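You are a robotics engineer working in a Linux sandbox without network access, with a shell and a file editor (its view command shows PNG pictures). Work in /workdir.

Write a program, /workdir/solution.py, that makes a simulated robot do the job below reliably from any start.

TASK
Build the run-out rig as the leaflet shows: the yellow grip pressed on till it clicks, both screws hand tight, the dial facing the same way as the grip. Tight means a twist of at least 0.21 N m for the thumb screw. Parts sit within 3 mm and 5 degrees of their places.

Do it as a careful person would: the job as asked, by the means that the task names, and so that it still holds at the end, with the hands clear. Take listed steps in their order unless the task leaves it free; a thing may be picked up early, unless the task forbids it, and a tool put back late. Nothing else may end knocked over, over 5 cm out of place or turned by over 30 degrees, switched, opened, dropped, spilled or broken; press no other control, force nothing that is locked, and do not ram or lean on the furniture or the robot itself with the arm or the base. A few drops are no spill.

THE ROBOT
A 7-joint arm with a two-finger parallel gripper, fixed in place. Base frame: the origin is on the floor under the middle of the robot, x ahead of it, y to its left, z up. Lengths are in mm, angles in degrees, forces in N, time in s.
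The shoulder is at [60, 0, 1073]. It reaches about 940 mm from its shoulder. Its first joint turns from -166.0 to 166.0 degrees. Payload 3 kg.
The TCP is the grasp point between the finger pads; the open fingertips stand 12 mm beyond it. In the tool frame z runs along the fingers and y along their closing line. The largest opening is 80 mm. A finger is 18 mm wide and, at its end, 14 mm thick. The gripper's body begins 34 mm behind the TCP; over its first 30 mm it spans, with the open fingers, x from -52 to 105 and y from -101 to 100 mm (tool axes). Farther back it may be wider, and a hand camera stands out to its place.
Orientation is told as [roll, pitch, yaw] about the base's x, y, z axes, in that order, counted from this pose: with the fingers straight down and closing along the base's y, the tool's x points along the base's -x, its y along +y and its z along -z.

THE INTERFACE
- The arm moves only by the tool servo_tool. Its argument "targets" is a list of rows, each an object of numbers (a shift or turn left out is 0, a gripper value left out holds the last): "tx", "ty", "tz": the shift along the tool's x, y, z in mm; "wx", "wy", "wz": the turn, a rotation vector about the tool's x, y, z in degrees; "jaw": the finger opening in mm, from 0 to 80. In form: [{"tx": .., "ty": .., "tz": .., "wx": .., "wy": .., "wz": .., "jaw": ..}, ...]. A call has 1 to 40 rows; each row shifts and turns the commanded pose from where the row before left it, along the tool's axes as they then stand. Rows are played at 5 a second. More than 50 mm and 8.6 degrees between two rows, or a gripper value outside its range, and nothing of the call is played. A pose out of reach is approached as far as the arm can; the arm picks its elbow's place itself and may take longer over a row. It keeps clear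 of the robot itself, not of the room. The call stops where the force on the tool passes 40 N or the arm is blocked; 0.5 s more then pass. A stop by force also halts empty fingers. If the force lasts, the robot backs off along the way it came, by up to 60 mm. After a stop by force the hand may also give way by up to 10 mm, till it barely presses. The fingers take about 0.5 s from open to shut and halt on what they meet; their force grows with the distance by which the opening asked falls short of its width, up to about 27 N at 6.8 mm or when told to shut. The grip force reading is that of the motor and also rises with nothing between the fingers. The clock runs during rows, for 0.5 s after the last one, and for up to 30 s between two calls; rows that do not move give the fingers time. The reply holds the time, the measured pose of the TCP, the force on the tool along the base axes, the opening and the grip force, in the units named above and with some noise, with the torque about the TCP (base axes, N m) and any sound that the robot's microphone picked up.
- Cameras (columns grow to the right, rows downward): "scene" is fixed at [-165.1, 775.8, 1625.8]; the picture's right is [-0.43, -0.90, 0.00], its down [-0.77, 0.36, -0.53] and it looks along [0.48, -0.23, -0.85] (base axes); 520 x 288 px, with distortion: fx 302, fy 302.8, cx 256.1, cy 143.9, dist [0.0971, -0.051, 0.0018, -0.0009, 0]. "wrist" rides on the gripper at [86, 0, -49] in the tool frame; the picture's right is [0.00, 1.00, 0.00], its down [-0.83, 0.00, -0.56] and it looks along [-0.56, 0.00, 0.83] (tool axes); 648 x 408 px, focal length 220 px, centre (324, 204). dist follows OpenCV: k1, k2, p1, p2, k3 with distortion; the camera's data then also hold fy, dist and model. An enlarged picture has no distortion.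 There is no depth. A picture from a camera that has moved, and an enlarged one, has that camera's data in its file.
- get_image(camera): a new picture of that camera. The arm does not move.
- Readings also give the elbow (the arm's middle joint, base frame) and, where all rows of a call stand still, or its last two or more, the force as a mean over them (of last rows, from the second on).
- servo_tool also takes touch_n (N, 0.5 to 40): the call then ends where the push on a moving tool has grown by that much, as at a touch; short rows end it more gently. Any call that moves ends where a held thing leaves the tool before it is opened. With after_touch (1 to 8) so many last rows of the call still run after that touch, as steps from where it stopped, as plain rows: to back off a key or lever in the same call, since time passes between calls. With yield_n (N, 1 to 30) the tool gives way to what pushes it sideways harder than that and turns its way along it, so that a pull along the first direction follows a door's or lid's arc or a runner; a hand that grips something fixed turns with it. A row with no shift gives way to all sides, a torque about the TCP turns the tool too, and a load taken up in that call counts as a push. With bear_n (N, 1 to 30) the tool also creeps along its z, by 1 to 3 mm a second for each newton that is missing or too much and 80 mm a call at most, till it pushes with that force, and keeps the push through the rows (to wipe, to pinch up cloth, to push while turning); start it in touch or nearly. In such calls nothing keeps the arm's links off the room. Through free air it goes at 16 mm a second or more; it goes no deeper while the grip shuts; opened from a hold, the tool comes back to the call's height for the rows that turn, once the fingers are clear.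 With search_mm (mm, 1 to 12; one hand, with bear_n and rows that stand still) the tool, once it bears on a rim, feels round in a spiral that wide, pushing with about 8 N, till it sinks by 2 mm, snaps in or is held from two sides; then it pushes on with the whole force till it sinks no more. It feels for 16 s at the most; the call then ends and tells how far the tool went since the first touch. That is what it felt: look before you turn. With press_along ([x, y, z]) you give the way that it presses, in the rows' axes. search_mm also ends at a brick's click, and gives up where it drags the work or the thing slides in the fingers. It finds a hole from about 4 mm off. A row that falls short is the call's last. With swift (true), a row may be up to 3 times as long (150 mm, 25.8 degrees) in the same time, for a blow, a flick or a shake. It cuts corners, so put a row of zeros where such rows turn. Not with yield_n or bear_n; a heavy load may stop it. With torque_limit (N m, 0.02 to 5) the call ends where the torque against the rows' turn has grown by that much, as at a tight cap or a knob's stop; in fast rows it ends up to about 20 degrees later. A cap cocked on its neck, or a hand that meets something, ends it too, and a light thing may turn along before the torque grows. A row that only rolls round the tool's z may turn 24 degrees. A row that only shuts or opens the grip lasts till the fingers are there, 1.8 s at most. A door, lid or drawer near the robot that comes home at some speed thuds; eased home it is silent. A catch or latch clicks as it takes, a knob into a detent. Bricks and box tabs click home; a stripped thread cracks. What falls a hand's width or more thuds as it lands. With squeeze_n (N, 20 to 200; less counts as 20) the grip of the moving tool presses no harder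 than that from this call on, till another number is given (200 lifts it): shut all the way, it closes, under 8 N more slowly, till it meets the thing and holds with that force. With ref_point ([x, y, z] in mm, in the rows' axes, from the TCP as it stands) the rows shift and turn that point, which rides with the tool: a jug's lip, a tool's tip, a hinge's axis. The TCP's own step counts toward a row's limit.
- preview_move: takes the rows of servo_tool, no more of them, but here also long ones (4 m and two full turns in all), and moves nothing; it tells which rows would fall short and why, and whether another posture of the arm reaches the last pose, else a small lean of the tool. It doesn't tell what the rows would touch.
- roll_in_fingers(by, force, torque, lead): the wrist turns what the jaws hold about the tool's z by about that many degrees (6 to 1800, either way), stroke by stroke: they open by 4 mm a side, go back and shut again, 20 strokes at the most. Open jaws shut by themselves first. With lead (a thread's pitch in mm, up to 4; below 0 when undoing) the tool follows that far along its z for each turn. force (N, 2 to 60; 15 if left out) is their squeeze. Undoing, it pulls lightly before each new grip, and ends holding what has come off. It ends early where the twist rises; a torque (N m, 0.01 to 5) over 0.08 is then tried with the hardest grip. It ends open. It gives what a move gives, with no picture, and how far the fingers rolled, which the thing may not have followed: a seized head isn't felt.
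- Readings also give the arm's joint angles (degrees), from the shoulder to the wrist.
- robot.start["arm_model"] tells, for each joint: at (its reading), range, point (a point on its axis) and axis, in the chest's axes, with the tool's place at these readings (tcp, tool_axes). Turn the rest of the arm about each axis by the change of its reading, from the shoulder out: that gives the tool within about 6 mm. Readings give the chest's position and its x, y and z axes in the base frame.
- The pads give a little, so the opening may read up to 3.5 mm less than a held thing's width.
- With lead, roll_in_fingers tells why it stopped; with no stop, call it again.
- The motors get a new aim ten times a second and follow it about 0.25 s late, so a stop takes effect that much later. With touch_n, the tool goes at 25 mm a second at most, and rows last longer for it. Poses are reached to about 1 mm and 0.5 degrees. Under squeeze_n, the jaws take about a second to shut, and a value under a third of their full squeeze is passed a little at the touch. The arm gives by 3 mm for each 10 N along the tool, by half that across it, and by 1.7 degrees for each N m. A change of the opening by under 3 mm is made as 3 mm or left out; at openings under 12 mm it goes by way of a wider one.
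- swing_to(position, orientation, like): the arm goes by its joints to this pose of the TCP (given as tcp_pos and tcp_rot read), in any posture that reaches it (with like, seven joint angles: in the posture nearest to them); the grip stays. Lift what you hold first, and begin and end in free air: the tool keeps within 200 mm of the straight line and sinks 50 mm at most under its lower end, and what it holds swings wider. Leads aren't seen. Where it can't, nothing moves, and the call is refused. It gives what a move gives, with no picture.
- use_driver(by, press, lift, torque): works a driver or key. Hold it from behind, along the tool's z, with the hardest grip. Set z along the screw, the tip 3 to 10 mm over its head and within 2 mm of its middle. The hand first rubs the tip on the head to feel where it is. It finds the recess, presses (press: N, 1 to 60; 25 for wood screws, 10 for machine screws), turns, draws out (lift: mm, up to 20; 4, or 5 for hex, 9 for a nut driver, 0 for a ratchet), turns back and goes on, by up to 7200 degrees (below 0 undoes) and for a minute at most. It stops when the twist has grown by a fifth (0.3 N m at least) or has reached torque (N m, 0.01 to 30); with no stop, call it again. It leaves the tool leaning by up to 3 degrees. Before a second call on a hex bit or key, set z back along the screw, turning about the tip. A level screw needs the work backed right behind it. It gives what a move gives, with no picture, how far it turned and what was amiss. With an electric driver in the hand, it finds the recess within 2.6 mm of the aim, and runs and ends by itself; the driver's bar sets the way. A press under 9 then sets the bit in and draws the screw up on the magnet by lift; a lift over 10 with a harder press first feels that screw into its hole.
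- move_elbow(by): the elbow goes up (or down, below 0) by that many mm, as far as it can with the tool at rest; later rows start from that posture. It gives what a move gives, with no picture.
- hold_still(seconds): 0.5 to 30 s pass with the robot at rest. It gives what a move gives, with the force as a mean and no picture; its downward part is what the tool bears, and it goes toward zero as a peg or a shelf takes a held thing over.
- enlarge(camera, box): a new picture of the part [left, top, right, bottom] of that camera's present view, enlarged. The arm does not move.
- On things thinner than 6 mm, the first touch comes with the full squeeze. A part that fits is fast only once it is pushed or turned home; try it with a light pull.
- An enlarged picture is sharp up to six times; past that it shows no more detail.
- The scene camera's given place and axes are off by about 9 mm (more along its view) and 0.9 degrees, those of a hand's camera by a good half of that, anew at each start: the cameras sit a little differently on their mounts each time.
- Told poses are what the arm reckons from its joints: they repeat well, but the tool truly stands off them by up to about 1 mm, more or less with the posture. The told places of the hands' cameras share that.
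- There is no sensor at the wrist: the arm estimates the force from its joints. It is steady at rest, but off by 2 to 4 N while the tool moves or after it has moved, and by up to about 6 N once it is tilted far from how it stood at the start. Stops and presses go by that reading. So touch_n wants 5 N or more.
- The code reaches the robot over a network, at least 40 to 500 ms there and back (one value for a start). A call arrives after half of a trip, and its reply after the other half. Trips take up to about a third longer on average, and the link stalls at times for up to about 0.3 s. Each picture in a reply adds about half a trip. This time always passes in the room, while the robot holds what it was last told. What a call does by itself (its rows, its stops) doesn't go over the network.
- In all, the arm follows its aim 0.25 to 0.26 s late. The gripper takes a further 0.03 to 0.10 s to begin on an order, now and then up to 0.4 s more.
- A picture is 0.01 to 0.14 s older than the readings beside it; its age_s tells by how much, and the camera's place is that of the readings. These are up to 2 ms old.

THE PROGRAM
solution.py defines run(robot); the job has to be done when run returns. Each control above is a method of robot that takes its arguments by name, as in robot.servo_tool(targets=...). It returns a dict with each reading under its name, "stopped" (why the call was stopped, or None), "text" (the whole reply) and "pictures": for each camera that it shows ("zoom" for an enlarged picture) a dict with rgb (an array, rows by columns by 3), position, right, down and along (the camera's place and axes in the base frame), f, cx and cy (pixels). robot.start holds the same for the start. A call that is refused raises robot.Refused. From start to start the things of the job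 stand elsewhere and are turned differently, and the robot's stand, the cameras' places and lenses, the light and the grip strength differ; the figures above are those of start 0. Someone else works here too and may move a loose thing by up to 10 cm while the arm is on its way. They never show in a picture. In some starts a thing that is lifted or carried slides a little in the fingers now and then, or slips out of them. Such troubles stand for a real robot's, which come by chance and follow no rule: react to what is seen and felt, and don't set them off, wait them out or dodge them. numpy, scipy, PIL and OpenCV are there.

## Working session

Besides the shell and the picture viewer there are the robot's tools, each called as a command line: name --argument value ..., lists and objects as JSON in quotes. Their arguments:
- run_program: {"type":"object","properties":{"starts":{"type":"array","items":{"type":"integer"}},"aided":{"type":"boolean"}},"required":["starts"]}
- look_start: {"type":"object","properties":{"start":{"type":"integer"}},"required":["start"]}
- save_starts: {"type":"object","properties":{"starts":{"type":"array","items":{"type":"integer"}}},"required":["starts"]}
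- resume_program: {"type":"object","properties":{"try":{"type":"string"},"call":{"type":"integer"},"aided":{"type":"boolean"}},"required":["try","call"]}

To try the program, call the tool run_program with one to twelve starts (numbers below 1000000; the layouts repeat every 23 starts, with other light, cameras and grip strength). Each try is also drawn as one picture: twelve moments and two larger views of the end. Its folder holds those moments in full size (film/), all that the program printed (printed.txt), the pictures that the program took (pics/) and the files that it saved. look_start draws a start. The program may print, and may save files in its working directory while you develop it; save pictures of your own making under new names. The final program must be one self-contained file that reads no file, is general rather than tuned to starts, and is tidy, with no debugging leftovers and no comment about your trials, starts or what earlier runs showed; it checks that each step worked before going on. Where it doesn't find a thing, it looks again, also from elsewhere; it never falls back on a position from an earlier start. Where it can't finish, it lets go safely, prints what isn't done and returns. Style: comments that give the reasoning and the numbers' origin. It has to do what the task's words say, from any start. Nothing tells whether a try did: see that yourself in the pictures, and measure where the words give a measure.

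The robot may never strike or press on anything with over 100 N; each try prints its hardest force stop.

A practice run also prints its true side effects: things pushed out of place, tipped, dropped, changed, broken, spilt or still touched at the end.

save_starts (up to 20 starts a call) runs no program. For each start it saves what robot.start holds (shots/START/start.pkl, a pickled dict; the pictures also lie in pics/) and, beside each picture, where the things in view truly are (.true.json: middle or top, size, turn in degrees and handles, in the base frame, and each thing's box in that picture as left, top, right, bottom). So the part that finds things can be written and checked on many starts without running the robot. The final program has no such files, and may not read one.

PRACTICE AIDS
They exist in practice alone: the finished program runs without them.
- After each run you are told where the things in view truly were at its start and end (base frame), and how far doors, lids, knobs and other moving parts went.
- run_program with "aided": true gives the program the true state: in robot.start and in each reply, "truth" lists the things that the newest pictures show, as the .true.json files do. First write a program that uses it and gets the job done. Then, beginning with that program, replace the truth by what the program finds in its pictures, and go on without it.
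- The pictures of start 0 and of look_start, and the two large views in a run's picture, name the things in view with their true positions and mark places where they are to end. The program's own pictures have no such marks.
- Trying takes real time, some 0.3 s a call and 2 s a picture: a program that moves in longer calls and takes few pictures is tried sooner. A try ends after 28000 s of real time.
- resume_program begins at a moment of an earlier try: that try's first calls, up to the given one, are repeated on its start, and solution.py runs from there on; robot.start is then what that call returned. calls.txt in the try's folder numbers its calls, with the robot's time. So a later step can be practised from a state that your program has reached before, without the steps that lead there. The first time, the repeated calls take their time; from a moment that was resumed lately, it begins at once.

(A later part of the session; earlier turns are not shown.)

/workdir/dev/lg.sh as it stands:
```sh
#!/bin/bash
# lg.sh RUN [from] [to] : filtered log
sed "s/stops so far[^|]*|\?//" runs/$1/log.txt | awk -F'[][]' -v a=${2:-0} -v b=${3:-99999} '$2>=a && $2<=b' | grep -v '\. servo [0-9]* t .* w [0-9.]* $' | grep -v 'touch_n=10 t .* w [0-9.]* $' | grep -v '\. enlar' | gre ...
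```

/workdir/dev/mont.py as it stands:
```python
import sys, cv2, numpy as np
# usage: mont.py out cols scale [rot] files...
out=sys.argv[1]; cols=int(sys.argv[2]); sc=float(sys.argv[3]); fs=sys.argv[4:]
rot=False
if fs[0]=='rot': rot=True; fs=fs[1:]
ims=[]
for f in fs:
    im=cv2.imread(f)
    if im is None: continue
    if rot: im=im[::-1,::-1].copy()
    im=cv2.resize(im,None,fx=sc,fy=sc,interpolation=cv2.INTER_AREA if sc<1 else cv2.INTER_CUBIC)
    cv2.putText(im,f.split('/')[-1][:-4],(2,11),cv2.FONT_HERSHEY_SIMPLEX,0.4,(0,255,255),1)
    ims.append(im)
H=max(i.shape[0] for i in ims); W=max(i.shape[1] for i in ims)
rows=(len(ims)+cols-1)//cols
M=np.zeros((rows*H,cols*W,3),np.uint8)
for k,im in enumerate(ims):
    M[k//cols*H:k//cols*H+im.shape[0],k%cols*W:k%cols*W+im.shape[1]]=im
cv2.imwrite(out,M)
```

run_program --starts '[12,14,15,16]' --aided true

```text
start 12: the program ran to its end; ended at 1214 s after 565 calls; force stops 0; side effects: none; picture: runs/026_start12/film.png
truly, at the start (base frame, mm): rig base middle [350.0, 463.0, 754.0], turned -156.0 degrees; vee block middle [135.0, 851.0, 756.0], turned -158.0 degrees; vee block middle [25.0, 621.0, 756.0], turned -160.0 degrees; end stop middle [160.0, 587.0, 759.0], turned 139.0 degrees; test bar middle [210.0, 798.0, 818.0], turned -51.0 degrees; bridge pillar middle [142.0, 524.0, 769.0], turned 53.0 degrees; bridge pillar middle [388.0, 610.0, 769.0], turned -7.0 degrees; gauge bridge middle [683.0, 432.0, 746.0], turned -48.0 degrees; brass bush middle [211.0, 687.0, 751.0], turned 100.0 degrees; dial gauge middle [437.0, 234.0, 750.0], turned -82.0 degrees; turning grip middle [82.0, 553.0, 749.0], turned 70.0 degrees; thumb screw middle [498.0, 560.0, 749.0], turned 39.0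 degrees; thumb screw middle [547.0, 515.0, 749.0], turned 170.0 degrees; pillar block middle [257.0, 739.0, 755.0], turned -51.0 degrees
truly, at the end (base frame, mm): rig base middle [350.0, 463.0, 754.0], turned -156.0 degrees; vee block middle [334.0, 501.0, 776.0], turned -156.0 degrees; vee block middle [363.0, 434.0, 776.0], turned 24.0 degrees; end stop middle [375.0, 407.0, 779.0], turned -156.0 degrees; test bar middle [366.0, 495.0, 766.0], turned -155.0 degrees; bridge pillar middle [142.0, 524.0, 769.0], turned 53.0 degrees; bridge pillar middle [388.0, 610.0, 769.0], turned -7.0 degrees; gauge bridge middle [683.0, 432.0, 746.0], turned -48.0 degrees; brass bush middle [211.0, 687.0, 751.0], turned 100.0 degrees; dial gauge middle [437.0, 234.0, 750.0], turned -82.0 degrees; turning grip middle [82.0, 553.0, 749.0], turned 70.0 degrees; thumb screw middle [498.0, 560.0, 749.0], turned 39.0 degrees; thumb screw middle [547.0, 515.0, 749.0], turned 170.0 degrees
Setback in fitting the rear vee block: the vee block has slipped out of the fingers.
Setback in fitting the rear vee block: the vee block has slipped out of the fingers.
Setback in fitting the front vee block: the test bar has slipped out of the fingers.
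Setback in fitting the front vee block: the vee block has slipped out of the fingers.
Setback in fitting the end stop: the end stop has slipped out of the fingers.
Setback in fitting the test bar: the test bar has slipped out of the fingers.
Setback in fitting the test bar: no grasp reaches the test bar.
Setback in fitting the test bar: no grasp reaches the test bar.
Setback in fitting the test bar: no grasp reaches the test bar.
Setback in fitting the test bar: no grasp reaches the test bar.
Setback in fitting the test bar: no grasp reaches the test bar.
Not done: fitting the test bar, fitting the grip, checking the end stop, laying the bar at its stop, fitting the first pillar, fitting the second pillar, fitting the bridge, fitting the first screw, fitting the second screw, fitting the bush, fitting the dial, turning the dial to the front, making sure that the bar is still at its stop.

start 14: the program ran to its end; ended at 1921 s after 952 calls; force stops 0; side effects: none; picture: runs/026_start14/film.png
truly, at the start (base frame, mm): rig base middle [573.0, 415.0, 754.0], turned 44.0 degrees; vee block middle [186.0, 446.0, 756.0], turned -148.0 degrees; vee block middle [445.0, 486.0, 756.0], turned 113.0 degrees; end stop middle [105.0, 520.0, 759.0], turned 105.0 degrees; test bar middle [380.0, 656.0, 818.0], turned -42.0 degrees; bridge pillar middle [478.0, 267.0, 769.0], turned 40.0 degrees; bridge pillar middle [249.0, 649.0, 769.0], turned -33.0 degrees; gauge bridge middle [519.0, 239.0, 746.0], turned -163.0 degrees; brass bush middle [170.0, 614.0, 751.0], turned -165.0 degrees; dial gauge middle [772.0, 339.0, 750.0], turned 86.0 degrees; turning grip middle [82.0, 610.0, 749.0], turned 56.0 degrees; thumb screw middle [837.0,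 181.0, 749.0], turned 70.0 degrees; thumb screw middle [669.0, 178.0, 749.0], turned -56.0 degrees; dial block middle [717.0, 283.0, 761.0], turned -43.0 degrees; pillar block middle [435.0, 605.0, 755.0], turned -42.0 degrees
truly, at the end (base frame, mm): rig base middle [573.0, 415.0, 754.0], turned 44.0 degrees; vee block middle [601.0, 385.0, 776.0], turned 44.0 degrees; vee block middle [552.0, 437.0, 776.0], turned -137.0 degrees; end stop middle [531.0, 459.0, 779.0], turned 43.0 degrees; test bar middle [590.0, 398.0, 786.0], turned -136.0 degrees; bridge pillar middle [478.0, 267.0, 769.0], turned 40.0 degrees; bridge pillar middle [249.0, 649.0, 769.0], turned -33.0 degrees; gauge bridge middle [519.0, 239.0, 746.0], turned -163.0 degrees; brass bush middle [170.0, 614.0, 751.0], turned -165.0 degrees; dial gauge middle [772.0, 340.0, 750.0], turned 86.0 degrees; turning grip middle [757.0, 295.0, 755.0], turned -87.0 degrees; thumb screw middle [837.0, 181.0, 749.0], turned 70.0 degrees; thumb screw middle [669.0, 178.0, 749.0], turned -56.0 degrees; dial block middle [697.0, 250.0, 761.0], turned -23.0 degrees
Setback in fitting the end stop: the end stop has shifted too far in the fingers.
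Setback in fitting the grip: no way was found to carry the grip.
Setback in fitting the grip: the grip has slipped out of the fingers.
Setback in fitting the grip: no way was found to carry the grip.
Setback in fitting the grip: no way was found to carry the grip.
Setback in fitting the grip: no way was found to carry the grip.
Setback in fitting the grip: no grasp reaches the grip.
Not done: fitting the grip, checking the end stop, laying the bar at its stop, fitting the first pillar, fitting the second pillar, fitting the bridge, fitting the first screw, fitting the second screw, fitting the bush, fitting the dial, turning the dial to the front, making sure that the bar is still at its stop.

start 15: the program ran to its end; ended at 1263 s after 590 calls; force stops 0; side effects: none; picture: runs/026_start15/film.png
truly, at the start (base frame, mm): rig base middle [310.0, 347.0, 754.0], turned 131.0 degrees; vee block middle [176.0, 513.0, 756.0], turned 88.0 degrees; vee block middle [32.0, 473.0, 756.0], turned 79.0 degrees; end stop middle [195.0, 445.0, 759.0], turned -65.0 degrees; test bar middle [158.0, 632.0, 818.0], turned -42.0 degrees; bridge pillar middle [364.0, 441.0, 769.0], turned 36.0 degrees; bridge pillar middle [118.0, 360.0, 769.0], turned 94.0 degrees; gauge bridge middle [458.0, 311.0, 746.0], turned 54.0 degrees; brass bush middle [346.0, 600.0, 751.0], turned 158.0 degrees; dial gauge middle [667.0, 344.0, 750.0], turned -177.0 degrees; turning grip middle [406.0, 168.0, 749.0], turned -117.0 degrees; thumb screw middle [504.0, 410.0, 749.0], turned -140.0 degrees; thumb screw middle [688.0, 287.0, 749.0], turned -162.0 degrees; pillar block middle [214.0, 582.0, 755.0], turned -42.0 degrees
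truly, at the end (base frame, mm): rig base middle [310.0, 347.0, 754.0], turned 131.0 degrees; vee block middle [287.0, 326.0, 776.0], turned -48.0 degrees; vee block middle [341.0, 374.0, 776.0], turned -48.0 degrees; end stop middle [264.0, 306.0, 779.0], turned -48.0 degrees; test bar middle [325.0, 361.0, 786.0], turned -48.0 degrees; bridge pillar middle [352.0, 181.0, 749.0], turned -112.0 degrees; bridge pillar middle [277.0, 392.0, 783.0], turned 78.0 degrees; gauge bridge middle [323.0, 341.0, 794.0], turned -48.0 degrees; brass bush middle [346.0, 600.0, 751.0], turned 158.0 degrees; dial gauge middle [667.0, 344.0, 750.0], turned -177.0 degrees; turning grip middle [377.0, 407.0, 786.0], turned 132.0 degrees; thumb screw middle [504.0, 410.0, 749.0], turned -140.0 degrees; thumb screw middle [688.0, 287.0, 749.0], turned -162.0 degrees; leaflet middle [528.0, 630.0, 873.0], turned -47.0 degrees; dial block middle [602.0, 228.0, 761.0], turned -45.0 degrees; pillar block middle [215.0, 582.0, 755.0], turned -42.0 degrees
Setback in fitting the rear vee block: the vee block has slipped out of the fingers.
Setback in fitting the bridge: the bridge has slipped out of the fingers.
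Setback in fitting the bridge: the bridge has slipped out of the fingers.
Setback in fitting the bridge: the bridge is no longer where it was.
Setback in fitting the bridge: the bridge is no longer where it was.
Setback in fitting the bridge: the bridge is not in its seat.
Setback in fitting the bridge: no grasp reaches the bridge.
Not done: fitting the bridge, fitting the first screw, fitting the second screw, fitting the bush, fitting the dial, turning the dial to the front, making sure that the bar is still at its stop.

start 16: the program ran to its end; ended at 813 s after 356 calls; force stops 0; side effects: none; picture: runs/026_start16/film.png
truly, at the start (base frame, mm): rig base middle [595.0, 58.0, 754.0], turned -6.0 degrees; vee block middle [529.0, 257.0, 756.0], turned 3.0 degrees; vee block middle [819.0, 114.0, 756.0], turned 7.0 degrees; end stop middle [728.0, 144.0, 759.0], turned 47.0 degrees; test bar middle [703.0, 423.0, 818.0], turned -82.0 degrees; bridge pillar middle [635.0, 335.0, 769.0], turned 158.0 degrees; bridge pillar middle [806.0, 411.0, 769.0], turned 102.0 degrees; gauge bridge middle [772.0, 36.0, 746.0], turned -15.0 degrees; brass bush middle [815.0, 32.0, 763.0], turned -129.0 degrees; dial gauge middle [474.0, -125.0, 750.0], turned 78.0 degrees; turning grip middle [547.0, 426.0, 749.0], turned 73.0 degrees; thumb screw middle [820.0, -115.0, 749.0], turned 1.0 degrees; thumb screw middle [641.0, -305.0, 749.0], turned 100.0 degrees; dial block middle [670.0, -187.0, 761.0], turned -111.0 degrees
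truly, at the end (base frame, mm): rig base middle [595.0, 58.0, 754.0], turned -6.0 degrees; vee block middle [598.0, 89.0, 776.0], turned -5.0 degrees; vee block middle [591.0, 17.0, 776.0], turned -6.0 degrees; end stop middle [601.0, 118.0, 779.0], turned -6.0 degrees; test bar middle [704.0, 55.0, 746.0], turned -16.0 degrees; bridge pillar middle [635.0, 335.0, 769.0], turned 158.0 degrees; bridge pillar middle [806.0, 411.0, 769.0], turned 102.0 degrees; gauge bridge middle [778.0, 35.0, 746.0], turned -15.0 degrees; brass bush middle [819.0, 31.0, 763.0], turned -128.0 degrees; dial gauge middle [474.0, -125.0, 750.0], turned 78.0 degrees; turning grip middle [547.0, 426.0, 749.0], turned 73.0 degrees; thumb screw middle [820.0, -115.0, 749.0], turned 1.0 degrees; thumb screw middle [641.0, -305.0, 749.0], turned 100.0 degrees
Setback in fitting the end stop: the end stop has slipped out of the fingers.
Setback in fitting the test bar: the test bar has slipped out of the fingers.
Setback in fitting the test bar: no grasp reaches the test bar.
Setback in fitting the test bar: no grasp reaches the test bar.
Setback in fitting the test bar: no grasp reaches the test bar.
Setback in fitting the test bar: no grasp reaches the test bar.
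Setback in fitting the test bar: no grasp reaches the test bar.
Not done: fitting the test bar, fitting the grip, checking the end stop, laying the bar at its stop, fitting the first pillar, fitting the second pillar, fitting the bridge, fitting the first screw, fitting the second screw, fitting the bush, fitting the dial, turning the dial to the front, making sure that the bar is still at its stop.
```

```bash
cd /workdir; for s in 12 16; do echo == $s; dev/lg.sh 026_start$s 27 | grep -E "SETBACK|hunt|FORCED|place|next_carry|confirm|CRASH" | cut -c1-190 | tail -n +14 | head -48; done
```

```text
== 12
[28] place thumb screw ([545.0, 517.0, 750.0], [0.3, 1.0, 0.1], '1.27 0.53')
[28] place thumb screw ([496.0, 560.0, 751.0], [-0.4, -0.9, 0.1], '1.19 0.62')
[28] next_carry rear vee block vee block cost 0.0 final True w 40 rel 58.0 tilts 0 0 goal [362.6 434.9 760.2]
[31] confirm vee block merit 1.16 pf 0.68 n 210 [ 1.8 0.8 -0.6] [-0. -0. 1.]
[38] SETBACK the vee block has slipped out of the fingers
[58] place vee block ([-3.0, 611.0, 757.0], [0.0, -0.0, 1.0], '1.26 0.64')
[58] next_carry rear vee block vee block cost 0.0 final True w 40 rel 58.0 tilts 0 0 goal [362.6 434.9 760.2]
[61] confirm vee block merit 1.20 pf 0.72 n 210 [1.4 0.8 0.1] [-0. -0. 1.]
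[69] FORCED DROP rear vee block [396. 435.4 813.3]
[72] SETBACK the vee block has slipped out of the fingers
[116] place vee block ([571.0, 387.0, 794.0], [0.7, -0.7, 0.0], '0.92 0.24')
[123] hunt vee block last [396. 435.4 810.9] (array([400.2, 432.5, 776.1]), array([ 0., -0., 1.]), np.False_, '1.13 0.72') cpu 132 [([135.0, 851.0, 756.0], 0), ([401.0, 432.0, 776.0], 0), ([
[123] next_carry rear vee block vee block cost 0.2 final True w 40 rel 58.0 tilts 1 0 goal [362.6 434.9 760.2]
[126] confirm vee block merit 1.21 pf 0.85 n 184 [ 0.2 -0.2 0.7] [-0. 0. 1.]
[147] next_carry front vee block test bar cost 2.6 final False w 12 rel 30.0 tilts 63 27 goal [567.3 96.2 751. ]
[150] confirm test bar merit 1.12 pf 0.62 n 76 [ 1.1 -0.9 -0. ] [-0. -0. 1.]
[165] SETBACK the test bar has slipped out of the fingers
[185] place test bar ([637.0, 109.0, 746.0], [1.0, 0.2, 0.0], '1.11 0.47')
[185] next_carry front vee block vee block cost 2.5 final True w 40 rel 58.0 tilts 27 27 goal [333.3 500.7 760.2]
[188] confirm vee block merit 1.10 pf 0.69 n 210 [ 1.5 -0.6 -0.4] [ 0. -0. 1.]
[196] FORCED DROP front vee block [323.6 470.8 838.6]
[199] SETBACK the vee block has slipped out of the fingers
[243] place vee block ([648.0, 588.0, 789.0], [-0.7, 0.7, 0.0], '0.93 0.25')
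[250] hunt vee block last [321.3 475.8 834.7] (array([321.7, 477.4, 776.6]), array([0., 0., 1.]), np.False_, '1.11 0.70') cpu 86 [([322.0, 477.0, 776.0], 0), ([363.0, 434.0, 776.0], 0), ([63
[250] next_carry front vee block vee block cost 0.0 final True w 40 rel 58.0 tilts 2 0 goal [333.3 500.7 760.2]
[253] confirm vee block merit 1.15 pf 0.78 n 184 [1.4 0.2 0.2] [ 0. -0. 1.]
[274] next_carry end stop end stop cost 0.0 final True w 30 rel 48.0 tilts 0 0 goal [374.7 407.5 760.2]
[277] confirm end stop merit 1.40 pf 0.85 n 121 [ 0.2 -0.1 -0.4] [-0. -0. 1.]
[285] FORCED DROP end stop [396.9 418.5 842.3]
[288] SETBACK the end stop has slipped out of the fingers
[308] place end stop ([434.0, 438.0, 777.0], [-0.9, -0.4, 0.0], '1.27 0.71')
[308] next_carry end stop end stop cost 7.4 final False w 16 rel 34.0 tilts 27 63 goal [656.8 314.5 782.7]
[311] confirm end stop merit 1.14 pf 0.58 n 69 [5.3 2.7 2.5] [0. 0. 1.]
[313] confirm end stop merit 1.16 pf 0.64 n 200 [ 1.6 0.7 -1.4] [0.9 0.4 0. ]
[315] confirm end stop merit 1.12 pf 0.63 n 201 [ 1.6 0.5 -1.8] [0.9 0.4 0. ]
[315] next_carry end stop end stop cost 5.3 final False w 16 rel 34.0 tilts 45 45 goal [656.8 314.5 782.5]
[318] confirm end stop merit 1.39 pf 0.87 n 143 [ 0.5 -0.4 0.2] [ 0.9 0.4 -0. ]
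[332] next_carry end stop end stop cost 0.0 final True w 30 rel 48.0 tilts 0 0 goal [374.7 407.5 760.2]
[335] confirm end stop merit 1.30 pf 0.85 n 121 [ 2.1 -1.1 -0. ] [ 0. -0. 1.]
[356] next_carry test bar test bar cost 0.4 final True w 12 rel 30.0 tilts 0 0 goal [370.3 417.6 786.7]
[359] confirm test bar merit 1.08 pf 0.50 n 245 [-1.3 1. 0.1] [1. 0.2 0. ]
[361] confirm test bar merit 1.28 pf 0.77 n 243 [ 0.2 1.3 -1. ] [ 1. 0.2 -0. ]
[370] FORCED DROP test bar [369.8 488.6 836.7]
[373] SETBACK the test bar has slipped out of the fingers
[393] place test bar ([626.0, 604.0, 749.0], [-0.8, 0.6, 0.0], '1.03 0.74')
[396] SETBACK no grasp reaches the test bar
[439] SETBACK no grasp reaches the test bar
[481] SETBACK no grasp reaches the test bar
== 16
[28] place thumb screw ([820.0, -115.0, 750.0], [-0.4, -0.9, 0.1], '1.23 0.60')
[28] place thumb screw ([641.0, -305.0, 750.0], [-0.9, -0.3, 0.1], '1.23 0.57')
[28] next_carry rear vee block vee block cost 0.0 final True w 40 rel 58.0 tilts 0 0 goal [597.6 88.4 760.2]
[31] confirm vee block merit 1.24 pf 0.75 n 210 [ 0.9 0.7 -0.1] [ 0. -0. 1.]
[52] next_carry front vee block vee block cost 0.3 final True w 22 rel 40.0 tilts 0 0 goal [591. 16.7 760.2]
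[55] confirm vee block merit 1.26 pf 0.76 n 173 [ 0.3 -1.3 0.4] [ 0. -0. 1.]
[76] next_carry end stop end stop cost 0.0 final True w 30 rel 48.0 tilts 0 0 goal [600.4 118.3 760.2]
[79] confirm end stop merit 1.34 pf 0.79 n 122 [ 0.8 0.4 -0.3] [ 0. -0. 1.]
[87] FORCED DROP end stop [586.8 112.9 842.1]
[90] SETBACK the end stop has slipped out of the fingers
[110] place end stop ([557.0, 111.0, 776.0], [-1.0, -0.0, 0.0], '1.14 0.65')
[110] next_carry end stop end stop cost 8.0 final False w 16 rel 34.0 tilts 45 45 goal [ 659.7 -213.2 782.7]
[113] confirm end stop merit 1.32 pf 0.87 n 144 [-0.3 0.3 0.2] [-1. -0.1 -0. ]
[127] next_carry end stop end stop cost 0.0 final True w 30 rel 48.0 tilts 0 0 goal [600.4 118.3 760.2]
[130] confirm end stop merit 1.29 pf 0.84 n 121 [ 0.2 1.6 -0.1] [-0. 0. 1.]
[151] next_carry test bar test bar cost 3.4 final True w 12 rel 30.0 tilts 72 18 goal [599.4 107.3 786.7]
[154] confirm test bar merit 1.14 pf 0.65 n 83 [ 0.4 1.5 -0. ] [-0. -0. 1.]
[164] FORCED DROP test bar [618.6 70.1 832.3]
[167] SETBACK the test bar has slipped out of the fingers
[187] place test bar ([705.0, 56.0, 747.0], [0.3, 1.0, 0.0], '1.12 0.49')
[190] SETBACK no grasp reaches the test bar
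[233] place bush ([819.0, 31.0, 764.0], [-0.0, 0.0, 1.0], '1.14 0.60')
[233] SETBACK no grasp reaches the test bar
[274] SETBACK no grasp reaches the test bar
[315] SETBACK no grasp reaches the test bar
[356] SETBACK no grasp reaches the test bar
```

```bash
cd /workdir; s=14; dev/lg.sh 026_start$s 70 | grep -E "SETBACK|hunt|FORCED|place|next_carry|confirm|CRASH|measure held" | cut -c1-150 | head -90
```

```text
[76] next_carry end stop end stop cost 0.0 final True w 30 rel 48.0 tilts 0 0 goal [531.3 459.2 760. ]
[79] confirm end stop merit 1.37 pf 0.82 n 120 [-0.1 -1.7 -0.5] [-0. -0. 1.]
[88] measure held end stop pf 0.70 n 66 col 0.84 [-0.5 0.1 -0.4 -0.2 0.9 0.1]
[100] measure held end stop pf 0.62 n 66 col 0.84 [ 0.3 -0. -0.3 -0.1 0.7 0. ]
[102] measure held end stop pf 0.72 n 125 col 0.87 [-0. 0. -0.1 -0.1 0.5 0.1]
[102] SETBACK the end stop has shifted too far in the fingers
[105] measure held end stop pf 0.70 n 125 col 0.87 [-0. -0. 0. -0.1 -0. 0.1]
[128] place end stop ([325.0, 435.0, 748.0], [-0.7, -0.8, 0.0], '1.01 0.43')
[135] hunt end stop last [329.5 439.9 754.2] (array([326.5, 435.6, 748. ]), array([0., 1., 0.]), np.False_, '1.47 0.88') cpu 44 [([326.0, 436.0, 748.0
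[135] next_carry end stop end stop cost 6.7 final False w 30 rel 48.0 tilts 45 45 goal [739. 264.7 781.4]
[138] confirm end stop merit 1.44 pf 0.88 n 166 [-0.9 0.3 0.2] [0.6 0.8 0. ]
[147] measure held end stop pf 0.74 n 136 col 0.89 [-0.5 -0. 0.3 0.3 -2.2 -0.2]
[152] next_carry end stop end stop cost 0.0 final True w 30 rel 48.0 tilts 0 0 goal [531.3 459.2 760. ]
[155] confirm end stop merit 1.30 pf 0.85 n 121 [-0. -1.7 0.1] [-0. -0. 1.]
[164] measure held end stop pf 0.68 n 65 col 0.84 [ 0.1 -0. -1.4 -0.2 1.4 0.1]
[178] next_carry test bar black block cost 0.0 final False w 56 rel 74.0 tilts 0 0 goal [697.3 249.2 739.1]
[181] confirm black block merit 1.34 pf 0.83 n 308 [ 0.8 -0.4 0.7] [-0. -0. 1.]
[191] next_carry test bar test bar cost 3.3 final True w 12 rel 30.0 tilts 72 18 goal [538.8 451.2 786.5]
[194] confirm test bar merit 1.16 pf 0.72 n 64 [-0.9 0.5 -0. ] [-0. 0. 1.]
[205] measure held test bar pf 0.46 n 163 col 0.89 [ 0.2 0.5 1.7 0.1 -1.6 0.6]
[207] measure held test bar pf 0.16 n 64 col 0.88 [ 0.1 -0.1 0.1 0.2 0.4 0.2]
[219] next_carry grip black block cost 0.0 final False w 56 rel 74.0 tilts 0 0 goal [697.3 249.2 739.1]
[222] confirm black block merit 1.27 pf 0.82 n 254 [-0.6 -1.9 0. ] [-0. 0. 1.]
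[232] next_carry grip black block cost 0.0 final False w 56 rel 74.0 tilts 0 0 goal [697.3 249.2 739.1]
[235] confirm black block merit 1.25 pf 0.79 n 253 [-0.1 -1.1 0.2] [-0. -0. 1.]
[245] next_carry grip black block cost 0.0 final False w 56 rel 74.0 tilts 0 0 goal [697.3 249.2 739.1]
[248] confirm black block merit 1.25 pf 0.81 n 254 [-1.2 -0.9 -0.1] [-0. 0. 1.]
[258] next_carry grip black block cost 0.0 final False w 56 rel 74.0 tilts 0 0 goal [697.3 249.2 739.1]
[261] confirm black block merit 1.24 pf 0.78 n 253 [ 0.1 -1.2 -0.2] [ 0. -0. 1.]
[271] next_carry grip black block cost 0.0 final False w 56 rel 74.0 tilts 0 0 goal [697.3 249.2 739.1]
[274] confirm black block merit 1.25 pf 0.80 n 253 [ 0.1 -0.9 -0.2] [ 0. -0. 1.]
[284] next_carry grip black block cost 0.0 final False w 56 rel 74.0 tilts 0 0 goal [697.3 249.2 739.1]
[287] confirm black block merit 1.24 pf 0.80 n 255 [-1.5 -0.9 -0.4] [-0. 0. 1.]
[297] next_carry grip black block cost 0.0 final False w 56 rel 74.0 tilts 0 0 goal [697.3 249.2 739.1]
[300] confirm black block merit 1.24 pf 0.79 n 253 [-0.3 -0.9 0.4] [-0. 0. 1.]
[310] next_carry grip black block cost 0.0 final False w 56 rel 74.0 tilts 0 0 goal [697.3 249.2 739.1]
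[313] confirm black block merit 1.39 pf 0.87 n 371 [1.3 0.8 0.3] [-0. 0. 1.]
[323] SETBACK no way was found to carry the grip
[342] place thumb screw ([839.0, 181.0, 748.0], [0.8, -0.6, 0.1], '1.18 0.52')
[342] next_carry grip black block cost 0.0 final False w 56 rel 74.0 tilts 0 0 goal [697.3 249.2 739.1]
[345] confirm black block merit 1.25 pf 0.80 n 255 [-0.7 -0.9 -0.4] [0. 0. 1.]
[355] next_carry grip black block cost 0.0 final False w 56 rel 74.0 tilts 0 0 goal [697.3 249.2 739.1]
[358] confirm black block merit 1.22 pf 0.77 n 255 [-0.3 -0.7 -0.2] [0. 0. 1.]
[368] next_carry grip black block cost 0.0 final False w 56 rel 74.0 tilts 0 0 goal [697.3 249.2 739.1]
[371] confirm black block merit 1.22 pf 0.77 n 253 [ 0.2 -1. -0.2] [0. 0. 1.]
[381] next_carry grip black block cost 0.0 final False w 56 rel 74.0 tilts 0 0 goal [697.3 249.2 739.1]
[384] confirm black block merit 1.27 pf 0.82 n 253 [-0. -0.8 -0.2] [-0. 0. 1.]
[394] next_carry grip black block cost 0.0 final False w 56 rel 74.0 tilts 0 0 goal [697.3 249.2 739.1]
[397] confirm black block merit 1.24 pf 0.79 n 255 [-0.8 -0.6 -0.2] [0. 0. 1.]
[407] next_carry grip grip cost 6.9 final False w 30 rel 48.0 tilts 45 45 goal [726.5 245. 796.2]
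[410] confirm grip merit 1.23 pf 0.68 n 147 [-1.3 -3.7 -0.7] [ 0. -0. 1.]
[422] measure held grip pf 0.72 n 126 col 0.16 [-0.5 0.6 -0. -0.2 0.6 -0.1]
[427] next_carry grip grip cost 1.6 final True w 30 rel 48.0 tilts 0 0 goal [628.5 355.7 786.5]
[430] confirm grip merit 0.95 pf 0.47 n 150 [-0.6 0.1 0.1] [-0.4 -0.9 0. ]
[438] FORCED DROP grip [656.1 314.4 836.4]
[441] SETBACK the grip has slipped out of the fingers
[484] place black block ([699.0, 248.0, 763.0], [-0.0, 0.0, 1.0], '1.17 0.59')
[484] place dial ([772.0, 339.0, 750.0], [-1.0, 0.1, 0.0], '1.10 0.52')
[484] place grip ([755.0, 294.0, 756.0], [-1.0, -0.0, -0.0], '1.01 0.49')
[491] hunt grip last [656.3 314.3 830.6] (array([757.7, 294. , 755.2]), array([-0., 1., -0.]), np.False_, '1.12 0.70') cpu 43 [([757.0, 295.0, 755.0],
[491] next_carry grip black block cost 0.0 final False w 56 rel 74.0 tilts 0 0 goal [697.3 249.2 739.1]
[494] confirm black block merit 1.35 pf 0.86 n 371 [-0.1 1. -1.7] [-0. 0. 1.]
[504] next_carry grip black block cost 0.0 final False w 56 rel 74.0 tilts 0 0 goal [697.3 249.2 739.1]
[507] confirm black block merit 1.24 pf 0.79 n 253 [-0.8 -1. -0.2] [-0. 0. 1.]
[517] next_carry grip black block cost 0.0 final False w 56 rel 74.0 tilts 0 0 goal [697.3 249.2 739.1]
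[520] confirm black block merit 1.22 pf 0.78 n 253 [-0.5 -0.8 -0.3] [-0. 0. 1.]
[530] next_carry grip black block cost 0.0 final False w 56 rel 74.0 tilts 0 0 goal [697.3 249.2 739.1]
[533] confirm black block merit 1.22 pf 0.78 n 253 [-0.2 -0.9 -0. ] [ 0. -0. 1.]
[543] next_carry grip black block cost 0.0 final False w 56 rel 74.0 tilts 0 0 goal [697.3 249.2 739.1]
[546] confirm black block merit 1.24 pf 0.79 n 253 [-0.7 -0.4 -0.2] [-0. 0. 1.]
[556] next_carry grip black block cost 0.0 final False w 56 rel 74.0 tilts 0 0 goal [697.3 249.2 739.1]
[559] confirm black block merit 1.23 pf 0.78 n 253 [-0.6 -0.8 0.1] [-0. 0. 1.]
[569] next_carry grip black block cost 0.0 final False w 56 rel 74.0 tilts 0 0 goal [697.3 249.2 739.1]
[572] confirm black block merit 1.23 pf 0.78 n 253 [ 0.1 -1.4 0. ] [-0. 0. 1.]
[582] next_carry grip black block cost 0.0 final False w 56 rel 74.0 tilts 0 0 goal [697.3 249.2 739.1]
[585] confirm black block merit 1.25 pf 0.79 n 253 [-1.1 -0.8 0.1] [ 0. -0. 1.]
[595] SETBACK no way was found to carry the grip
[638] place grip ([756.0, 295.0, 756.0], [-1.0, -0.0, -0.0], '0.97 0.49')
[638] place thumb screw ([839.0, 182.0, 749.0], [0.8, -0.5, 0.1], '1.20 0.53')
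[645] hunt grip last [656.3 314.3 830.6] (array([758.3, 293.5, 755. ]), array([-0.1, 1. , 0. ]), np.False_, '1.15 0.69') cpu 47 [([757.0, 295.0, 755.0
[645] next_carry grip black block cost 0.0 final False w 56 rel 74.0 tilts 0 0 goal [697.3 249.2 739.1]
[648] confirm black block merit 1.24 pf 0.78 n 254 [-0.1 -0.8 0. ] [-0. 0. 1.]
[658] next_carry grip black block cost 0.0 final False w 56 rel 74.0 tilts 0 0 goal [697.3 249.2 739.1]
[661] confirm black block merit 1.38 pf 0.86 n 371 [ 0.7 1.4 -0.2] [-0. 0. 1.]
[671] next_carry grip black block cost 0.0 final False w 56 rel 74.0 tilts 0 0 goal [697.3 249.2 739.1]
[674] confirm black block merit 1.40 pf 0.88 n 371 [0.4 0.7 0.1] [0. 0. 1.]
[684] next_carry grip black block cost 0.0 final False w 56 rel 74.0 tilts 0 0 goal [697.3 249.2 739.1]
[687] confirm black block merit 1.28 pf 0.83 n 254 [-1. -1.6 -0.1] [ 0. -0. 1.]
[697] next_carry grip black block cost 0.0 final False w 56 rel 74.0 tilts 0 0 goal [697.3 249.2 739.1]
[700] confirm black block merit 1.27 pf 0.82 n 253 [-0.4 -0.9 0. ] [0. 0. 1.]
```

```bash
cd /workdir; s=15; dev/lg.sh 026_start$s 330 | grep -E "SETBACK|hunt|FORCED|place|next_carry|confirm|CRASH|measure|grip|slide_in" | cut -c1-170 | head -70; echo; dev/lg.sh 026_start14 86 108 | cut -c1-170
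```

```text
[330] measure pillar pf 0.78 n 198 col 0.87 [-0.3 -0.1 -0.1 -0.5 -0.3 0. ]
[330] next_carry bridge bridge cost 1.7 final True w 26 rel 44.0 tilts 0 0 goal [313.4 350.7 806. ]
[333] confirm bridge merit 1.33 pf 0.79 n 267 [ 0.8 -0.4 0.7] [0. 0. 1.]
[339] grip w 25.6 of 26 gap 9.0 [-0.1 0. -0.3 -0.1 -0.1 0.2]
[341] FORCED DROP bridge [290.4 370.9 852.4]
[344] SETBACK the bridge has slipped out of the fingers
[388] place bridge ([370.0, 295.0, 766.0], [0.0, -0.0, 1.0], '1.14 0.58')
[388] next_carry bridge bridge cost 1.1 final True w 26 rel 44.0 tilts 9 9 goal [313.4 350.7 806. ]
[394] confirm bridge merit 0.87 pf 0.39 n 229 [ 0.8 -1.5 0.2] [-0. 0. 1.]
[396] confirm bridge merit 0.69 pf 0.45 n 126 [-37.5 45.5 94.6] [-0.6 0.7 0.3]
[398] confirm bridge merit 0.87 pf 0.42 n 157 [ 462.5 -315.7 -12.9] [ 0.7 -0.7 -0. ]
[400] SETBACK the bridge is no longer where it was
[443] place bridge ([370.0, 295.0, 766.0], [0.0, -0.0, 1.0], '1.14 0.59')
[443] next_carry bridge bridge cost 1.1 final True w 26 rel 44.0 tilts 9 9 goal [313.4 350.7 806. ]
[449] confirm bridge merit 0.89 pf 0.41 n 229 [ 1.1 -2. 0.2] [ 0. -0. 1.]
[451] confirm bridge merit 0.52 pf 0.18 n 191 [-20.6 28.9 72.2] [-0.8 -0.6 -0.1]
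[453] confirm bridge merit 0.90 pf 0.42 n 132 [179.6 -78.6 21.9] [ 0. -0. 1.]
[455] SETBACK the bridge is no longer where it was
[497] place bridge ([369.0, 295.0, 766.0], [0.0, -0.0, 1.0], '1.16 0.60')
[497] next_carry bridge bridge cost 1.1 final True w 26 rel 44.0 tilts 9 9 goal [313.4 350.7 806. ]
[503] confirm bridge merit 0.86 pf 0.38 n 229 [ 1.1 -2.4 0. ] [ 0. -0. 1.]
[505] confirm bridge merit 0.50 pf 0.16 n 190 [-20.3 28.3 72.6] [-0.8 -0.6 -0.1]
[507] confirm bridge merit 1.10 pf 0.59 n 266 [ 1.3 -1.9 0.2] [ 0. -0. 1.]
[509] confirm bridge merit 0.62 pf 0.17 n 294 [ 1.1 -1.4 -0.2] [-0. -0. 1.]
[516] grip w 25.6 of 26 gap 9.0 [ 0.2 -0.6 -0.6 -0.1 -0.1 -0.3]
[519] measure held bridge pf 0.22 n 224 col 0.67 [-0.5 -0.3 -1. -0.1 1.3 0.3]
[521] measure held bridge pf 0.72 n 222 col 0.82 [ 0.1 -0. -0. 0.2 -0. 0. ]
[522] measure base pf 0.84 n 110 col 0.40 [-0.9 -0.5 0.2 -0. -0. -0. ]
[529] slide_in True gap -0.3 [ 0.4 0.1 -0.3]
[533] measure bridge pf 0.32 n 266 col 0.73 [-0.1 -0.2 -1.9 0.1 0.3 -2.1]
[535] measure base pf 0.70 n 224 col 0.25 [-0.1 0.2 0.1 0. 0. 0. ]
[536] measure bridge pf 0.12 n 332 col 0.31 [ 0.6 0.3 3.1 -0.1 -0.7 0.6]
[538] measure base pf 0.83 n 232 col 0.46 [ 0.1 -0.1 0.1 0. -0. 0.1]
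[539] measure bridge pf 0.12 n 349 col 0.16 [-0.2 0.1 3.1 -0. -1.6 0.2]
[539] SETBACK the bridge is not in its seat
[582] place bridge NOT FOUND
[582] place thumb screw ([689.0, 287.0, 750.0], [0.9, 0.5, 0.1], '1.17 0.48')
[590] hunt bridge last [314.6 350.5 811.8] (array([673.9, 141.3, 794.9]), array([0., 1., 0.]), np.False_, '0.79 0.37') cpu 21 [([352.0, 181.0, 749.0], 90), ([277.0, 392.0
[590] SETBACK no grasp reaches the bridge

[88] measure held end stop pf 0.70 n 66 col 0.84 [-0.5 0.1 -0.4 -0.2 0.9 0.1]
[89] measure base pf 0.77 n 389 col 0.61 [ 0.9 -0.4 0.2 -0. -0. 0. ]
[94] home_in miss [ 0.2 0.2 -0.2] q [ 56. 42. -13. 100. 12. 39. 84.]
[96] . servo 5 touch_n=10 t 199.8 p [531.3, 459.4, 790.4] F [-1.0, -1.0, 2.3] w 29.6 stopped in row 5: TOUCH
[97] . servo 1 touch_n=18 t 200.6 p [531.4, 459.5, 790.5] F [-0.6, -0.5, 1.2] w 29.6 
[98] . servo 5 touch_n=18 t 202.2 p [531.4, 459.4, 790.4] F [-4.3, -4.2, 13.0] w 29.6 
[98] slide_in False gap 6.9 [-0.5 -0.3 6.9]
[100] measure held end stop pf 0.62 n 66 col 0.84 [ 0.3 -0. -0.3 -0.1 0.7 0. ]
[102] measure held end stop pf 0.72 n 125 col 0.87 [-0. 0. -0.1 -0.1 0.5 0.1]
[102] SETBACK the end stop has shifted too far in the fingers
[105] measure held end stop pf 0.70 n 125 col 0.87 [-0. -0. 0. -0.1 -0. 0.1]
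[106] . servo 7 touch_n=8 t 214.2 p [332.2, 442.7, 763.3] F [-0.1, 2.8, -0.3] w 29.6 
[107] . servo 7 touch_n=6 t 215.8 p [332.0, 442.7, 760.6] F [0.2, 2.3, -0.1] w 29.6 stopped in row 5: TOUCH
```

```bash
cd /workdir; R=runs/026_start15; python3 dev/mont.py pics/m.png 3 0.75 $R/o394.jpg $R/o396.jpg $R/o507.jpg $R/o519.jpg $R/o533.jpg runs/026_start14/o088.jpg runs/026_start14/o100.jpg runs/026_start14/o102.jpg runs/026_start14/o089.jpg; dev/lg.sh 026_start15 344 394 | cut -c1-150 | tail -12; dev/lg.sh 026_start14 76 88 | cut -c1-150
```

```text
[344] SETBACK the bridge has slipped out of the fingers
[348] . swing 0 t 677.2 p [-81.8, 426.6, 1100.1] F [-2.5, 0.1, -0.5] w 79.6 
[353] . swing 0 t 685.5 p [439.1, 240.6, 1100.3] F [2.1, 0.5, 0.2] w 79.6 
[369] . swing 0 t 714.9 p [21.3, 405.6, 1096.9] F [0.4, 0.0, -1.7] w 79.6 
[374] . swing 0 t 723.6 p [466.4, 2.9, 1097.0] F [2.0, -0.3, 0.7] w 79.6 
[388] place bridge ([370.0, 295.0, 766.0], [0.0, -0.0, 1.0], '1.14 0.58')
[388] ===== fitting the bridge
[388] next_carry bridge bridge cost 1.1 final True w 26 rel 44.0 tilts 9 9 goal [313.4 350.7 806. ]
[392] . swing 0 t 769.9 p [381.8, 276.9, 967.8] F [0.9, 1.7, -0.2] w 79.6 
[393] . servo 5 touch_n=15 t 775.8 p [382.0, 276.3, 838.5] F [0.1, 2.1, -1.0] w 79.6 
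[394] confirm bridge merit 0.87 pf 0.39 n 229 [ 0.8 -1.5 0.2] [-0. 0. 1.]
[76] measure vee block pf 0.88 n 184 col 0.56 [-0.4 0.1 -1.5 -0.2 0.1 -0.5]
[76] SAVED t02 real 352
[76] ===== fitting the end stop
[76] next_carry end stop end stop cost 0.0 final True w 30 rel 48.0 tilts 0 0 goal [531.3 459.2 760. ]
[79] confirm end stop merit 1.37 pf 0.82 n 120 [-0.1 -1.7 -0.5] [-0. -0. 1.]
[83] home_in miss [ 0. -0.2 -0.1] q [ 82. 27. 3. 132. -4. 22. 74.]
[84] . servo 5 touch_n=8 t 183.7 p [105.0, 520.2, 763.4] F [0.3, -0.1, 2.2] w 47.8 
[85] grip w 29.6 of 30 gap 9.0 [-0.2 -0.5 0.2 0.2 0. 0.1]
[88] measure held end stop pf 0.70 n 66 col 0.84 [-0.5 0.1 -0.4 -0.2 0.9 0.1]
```

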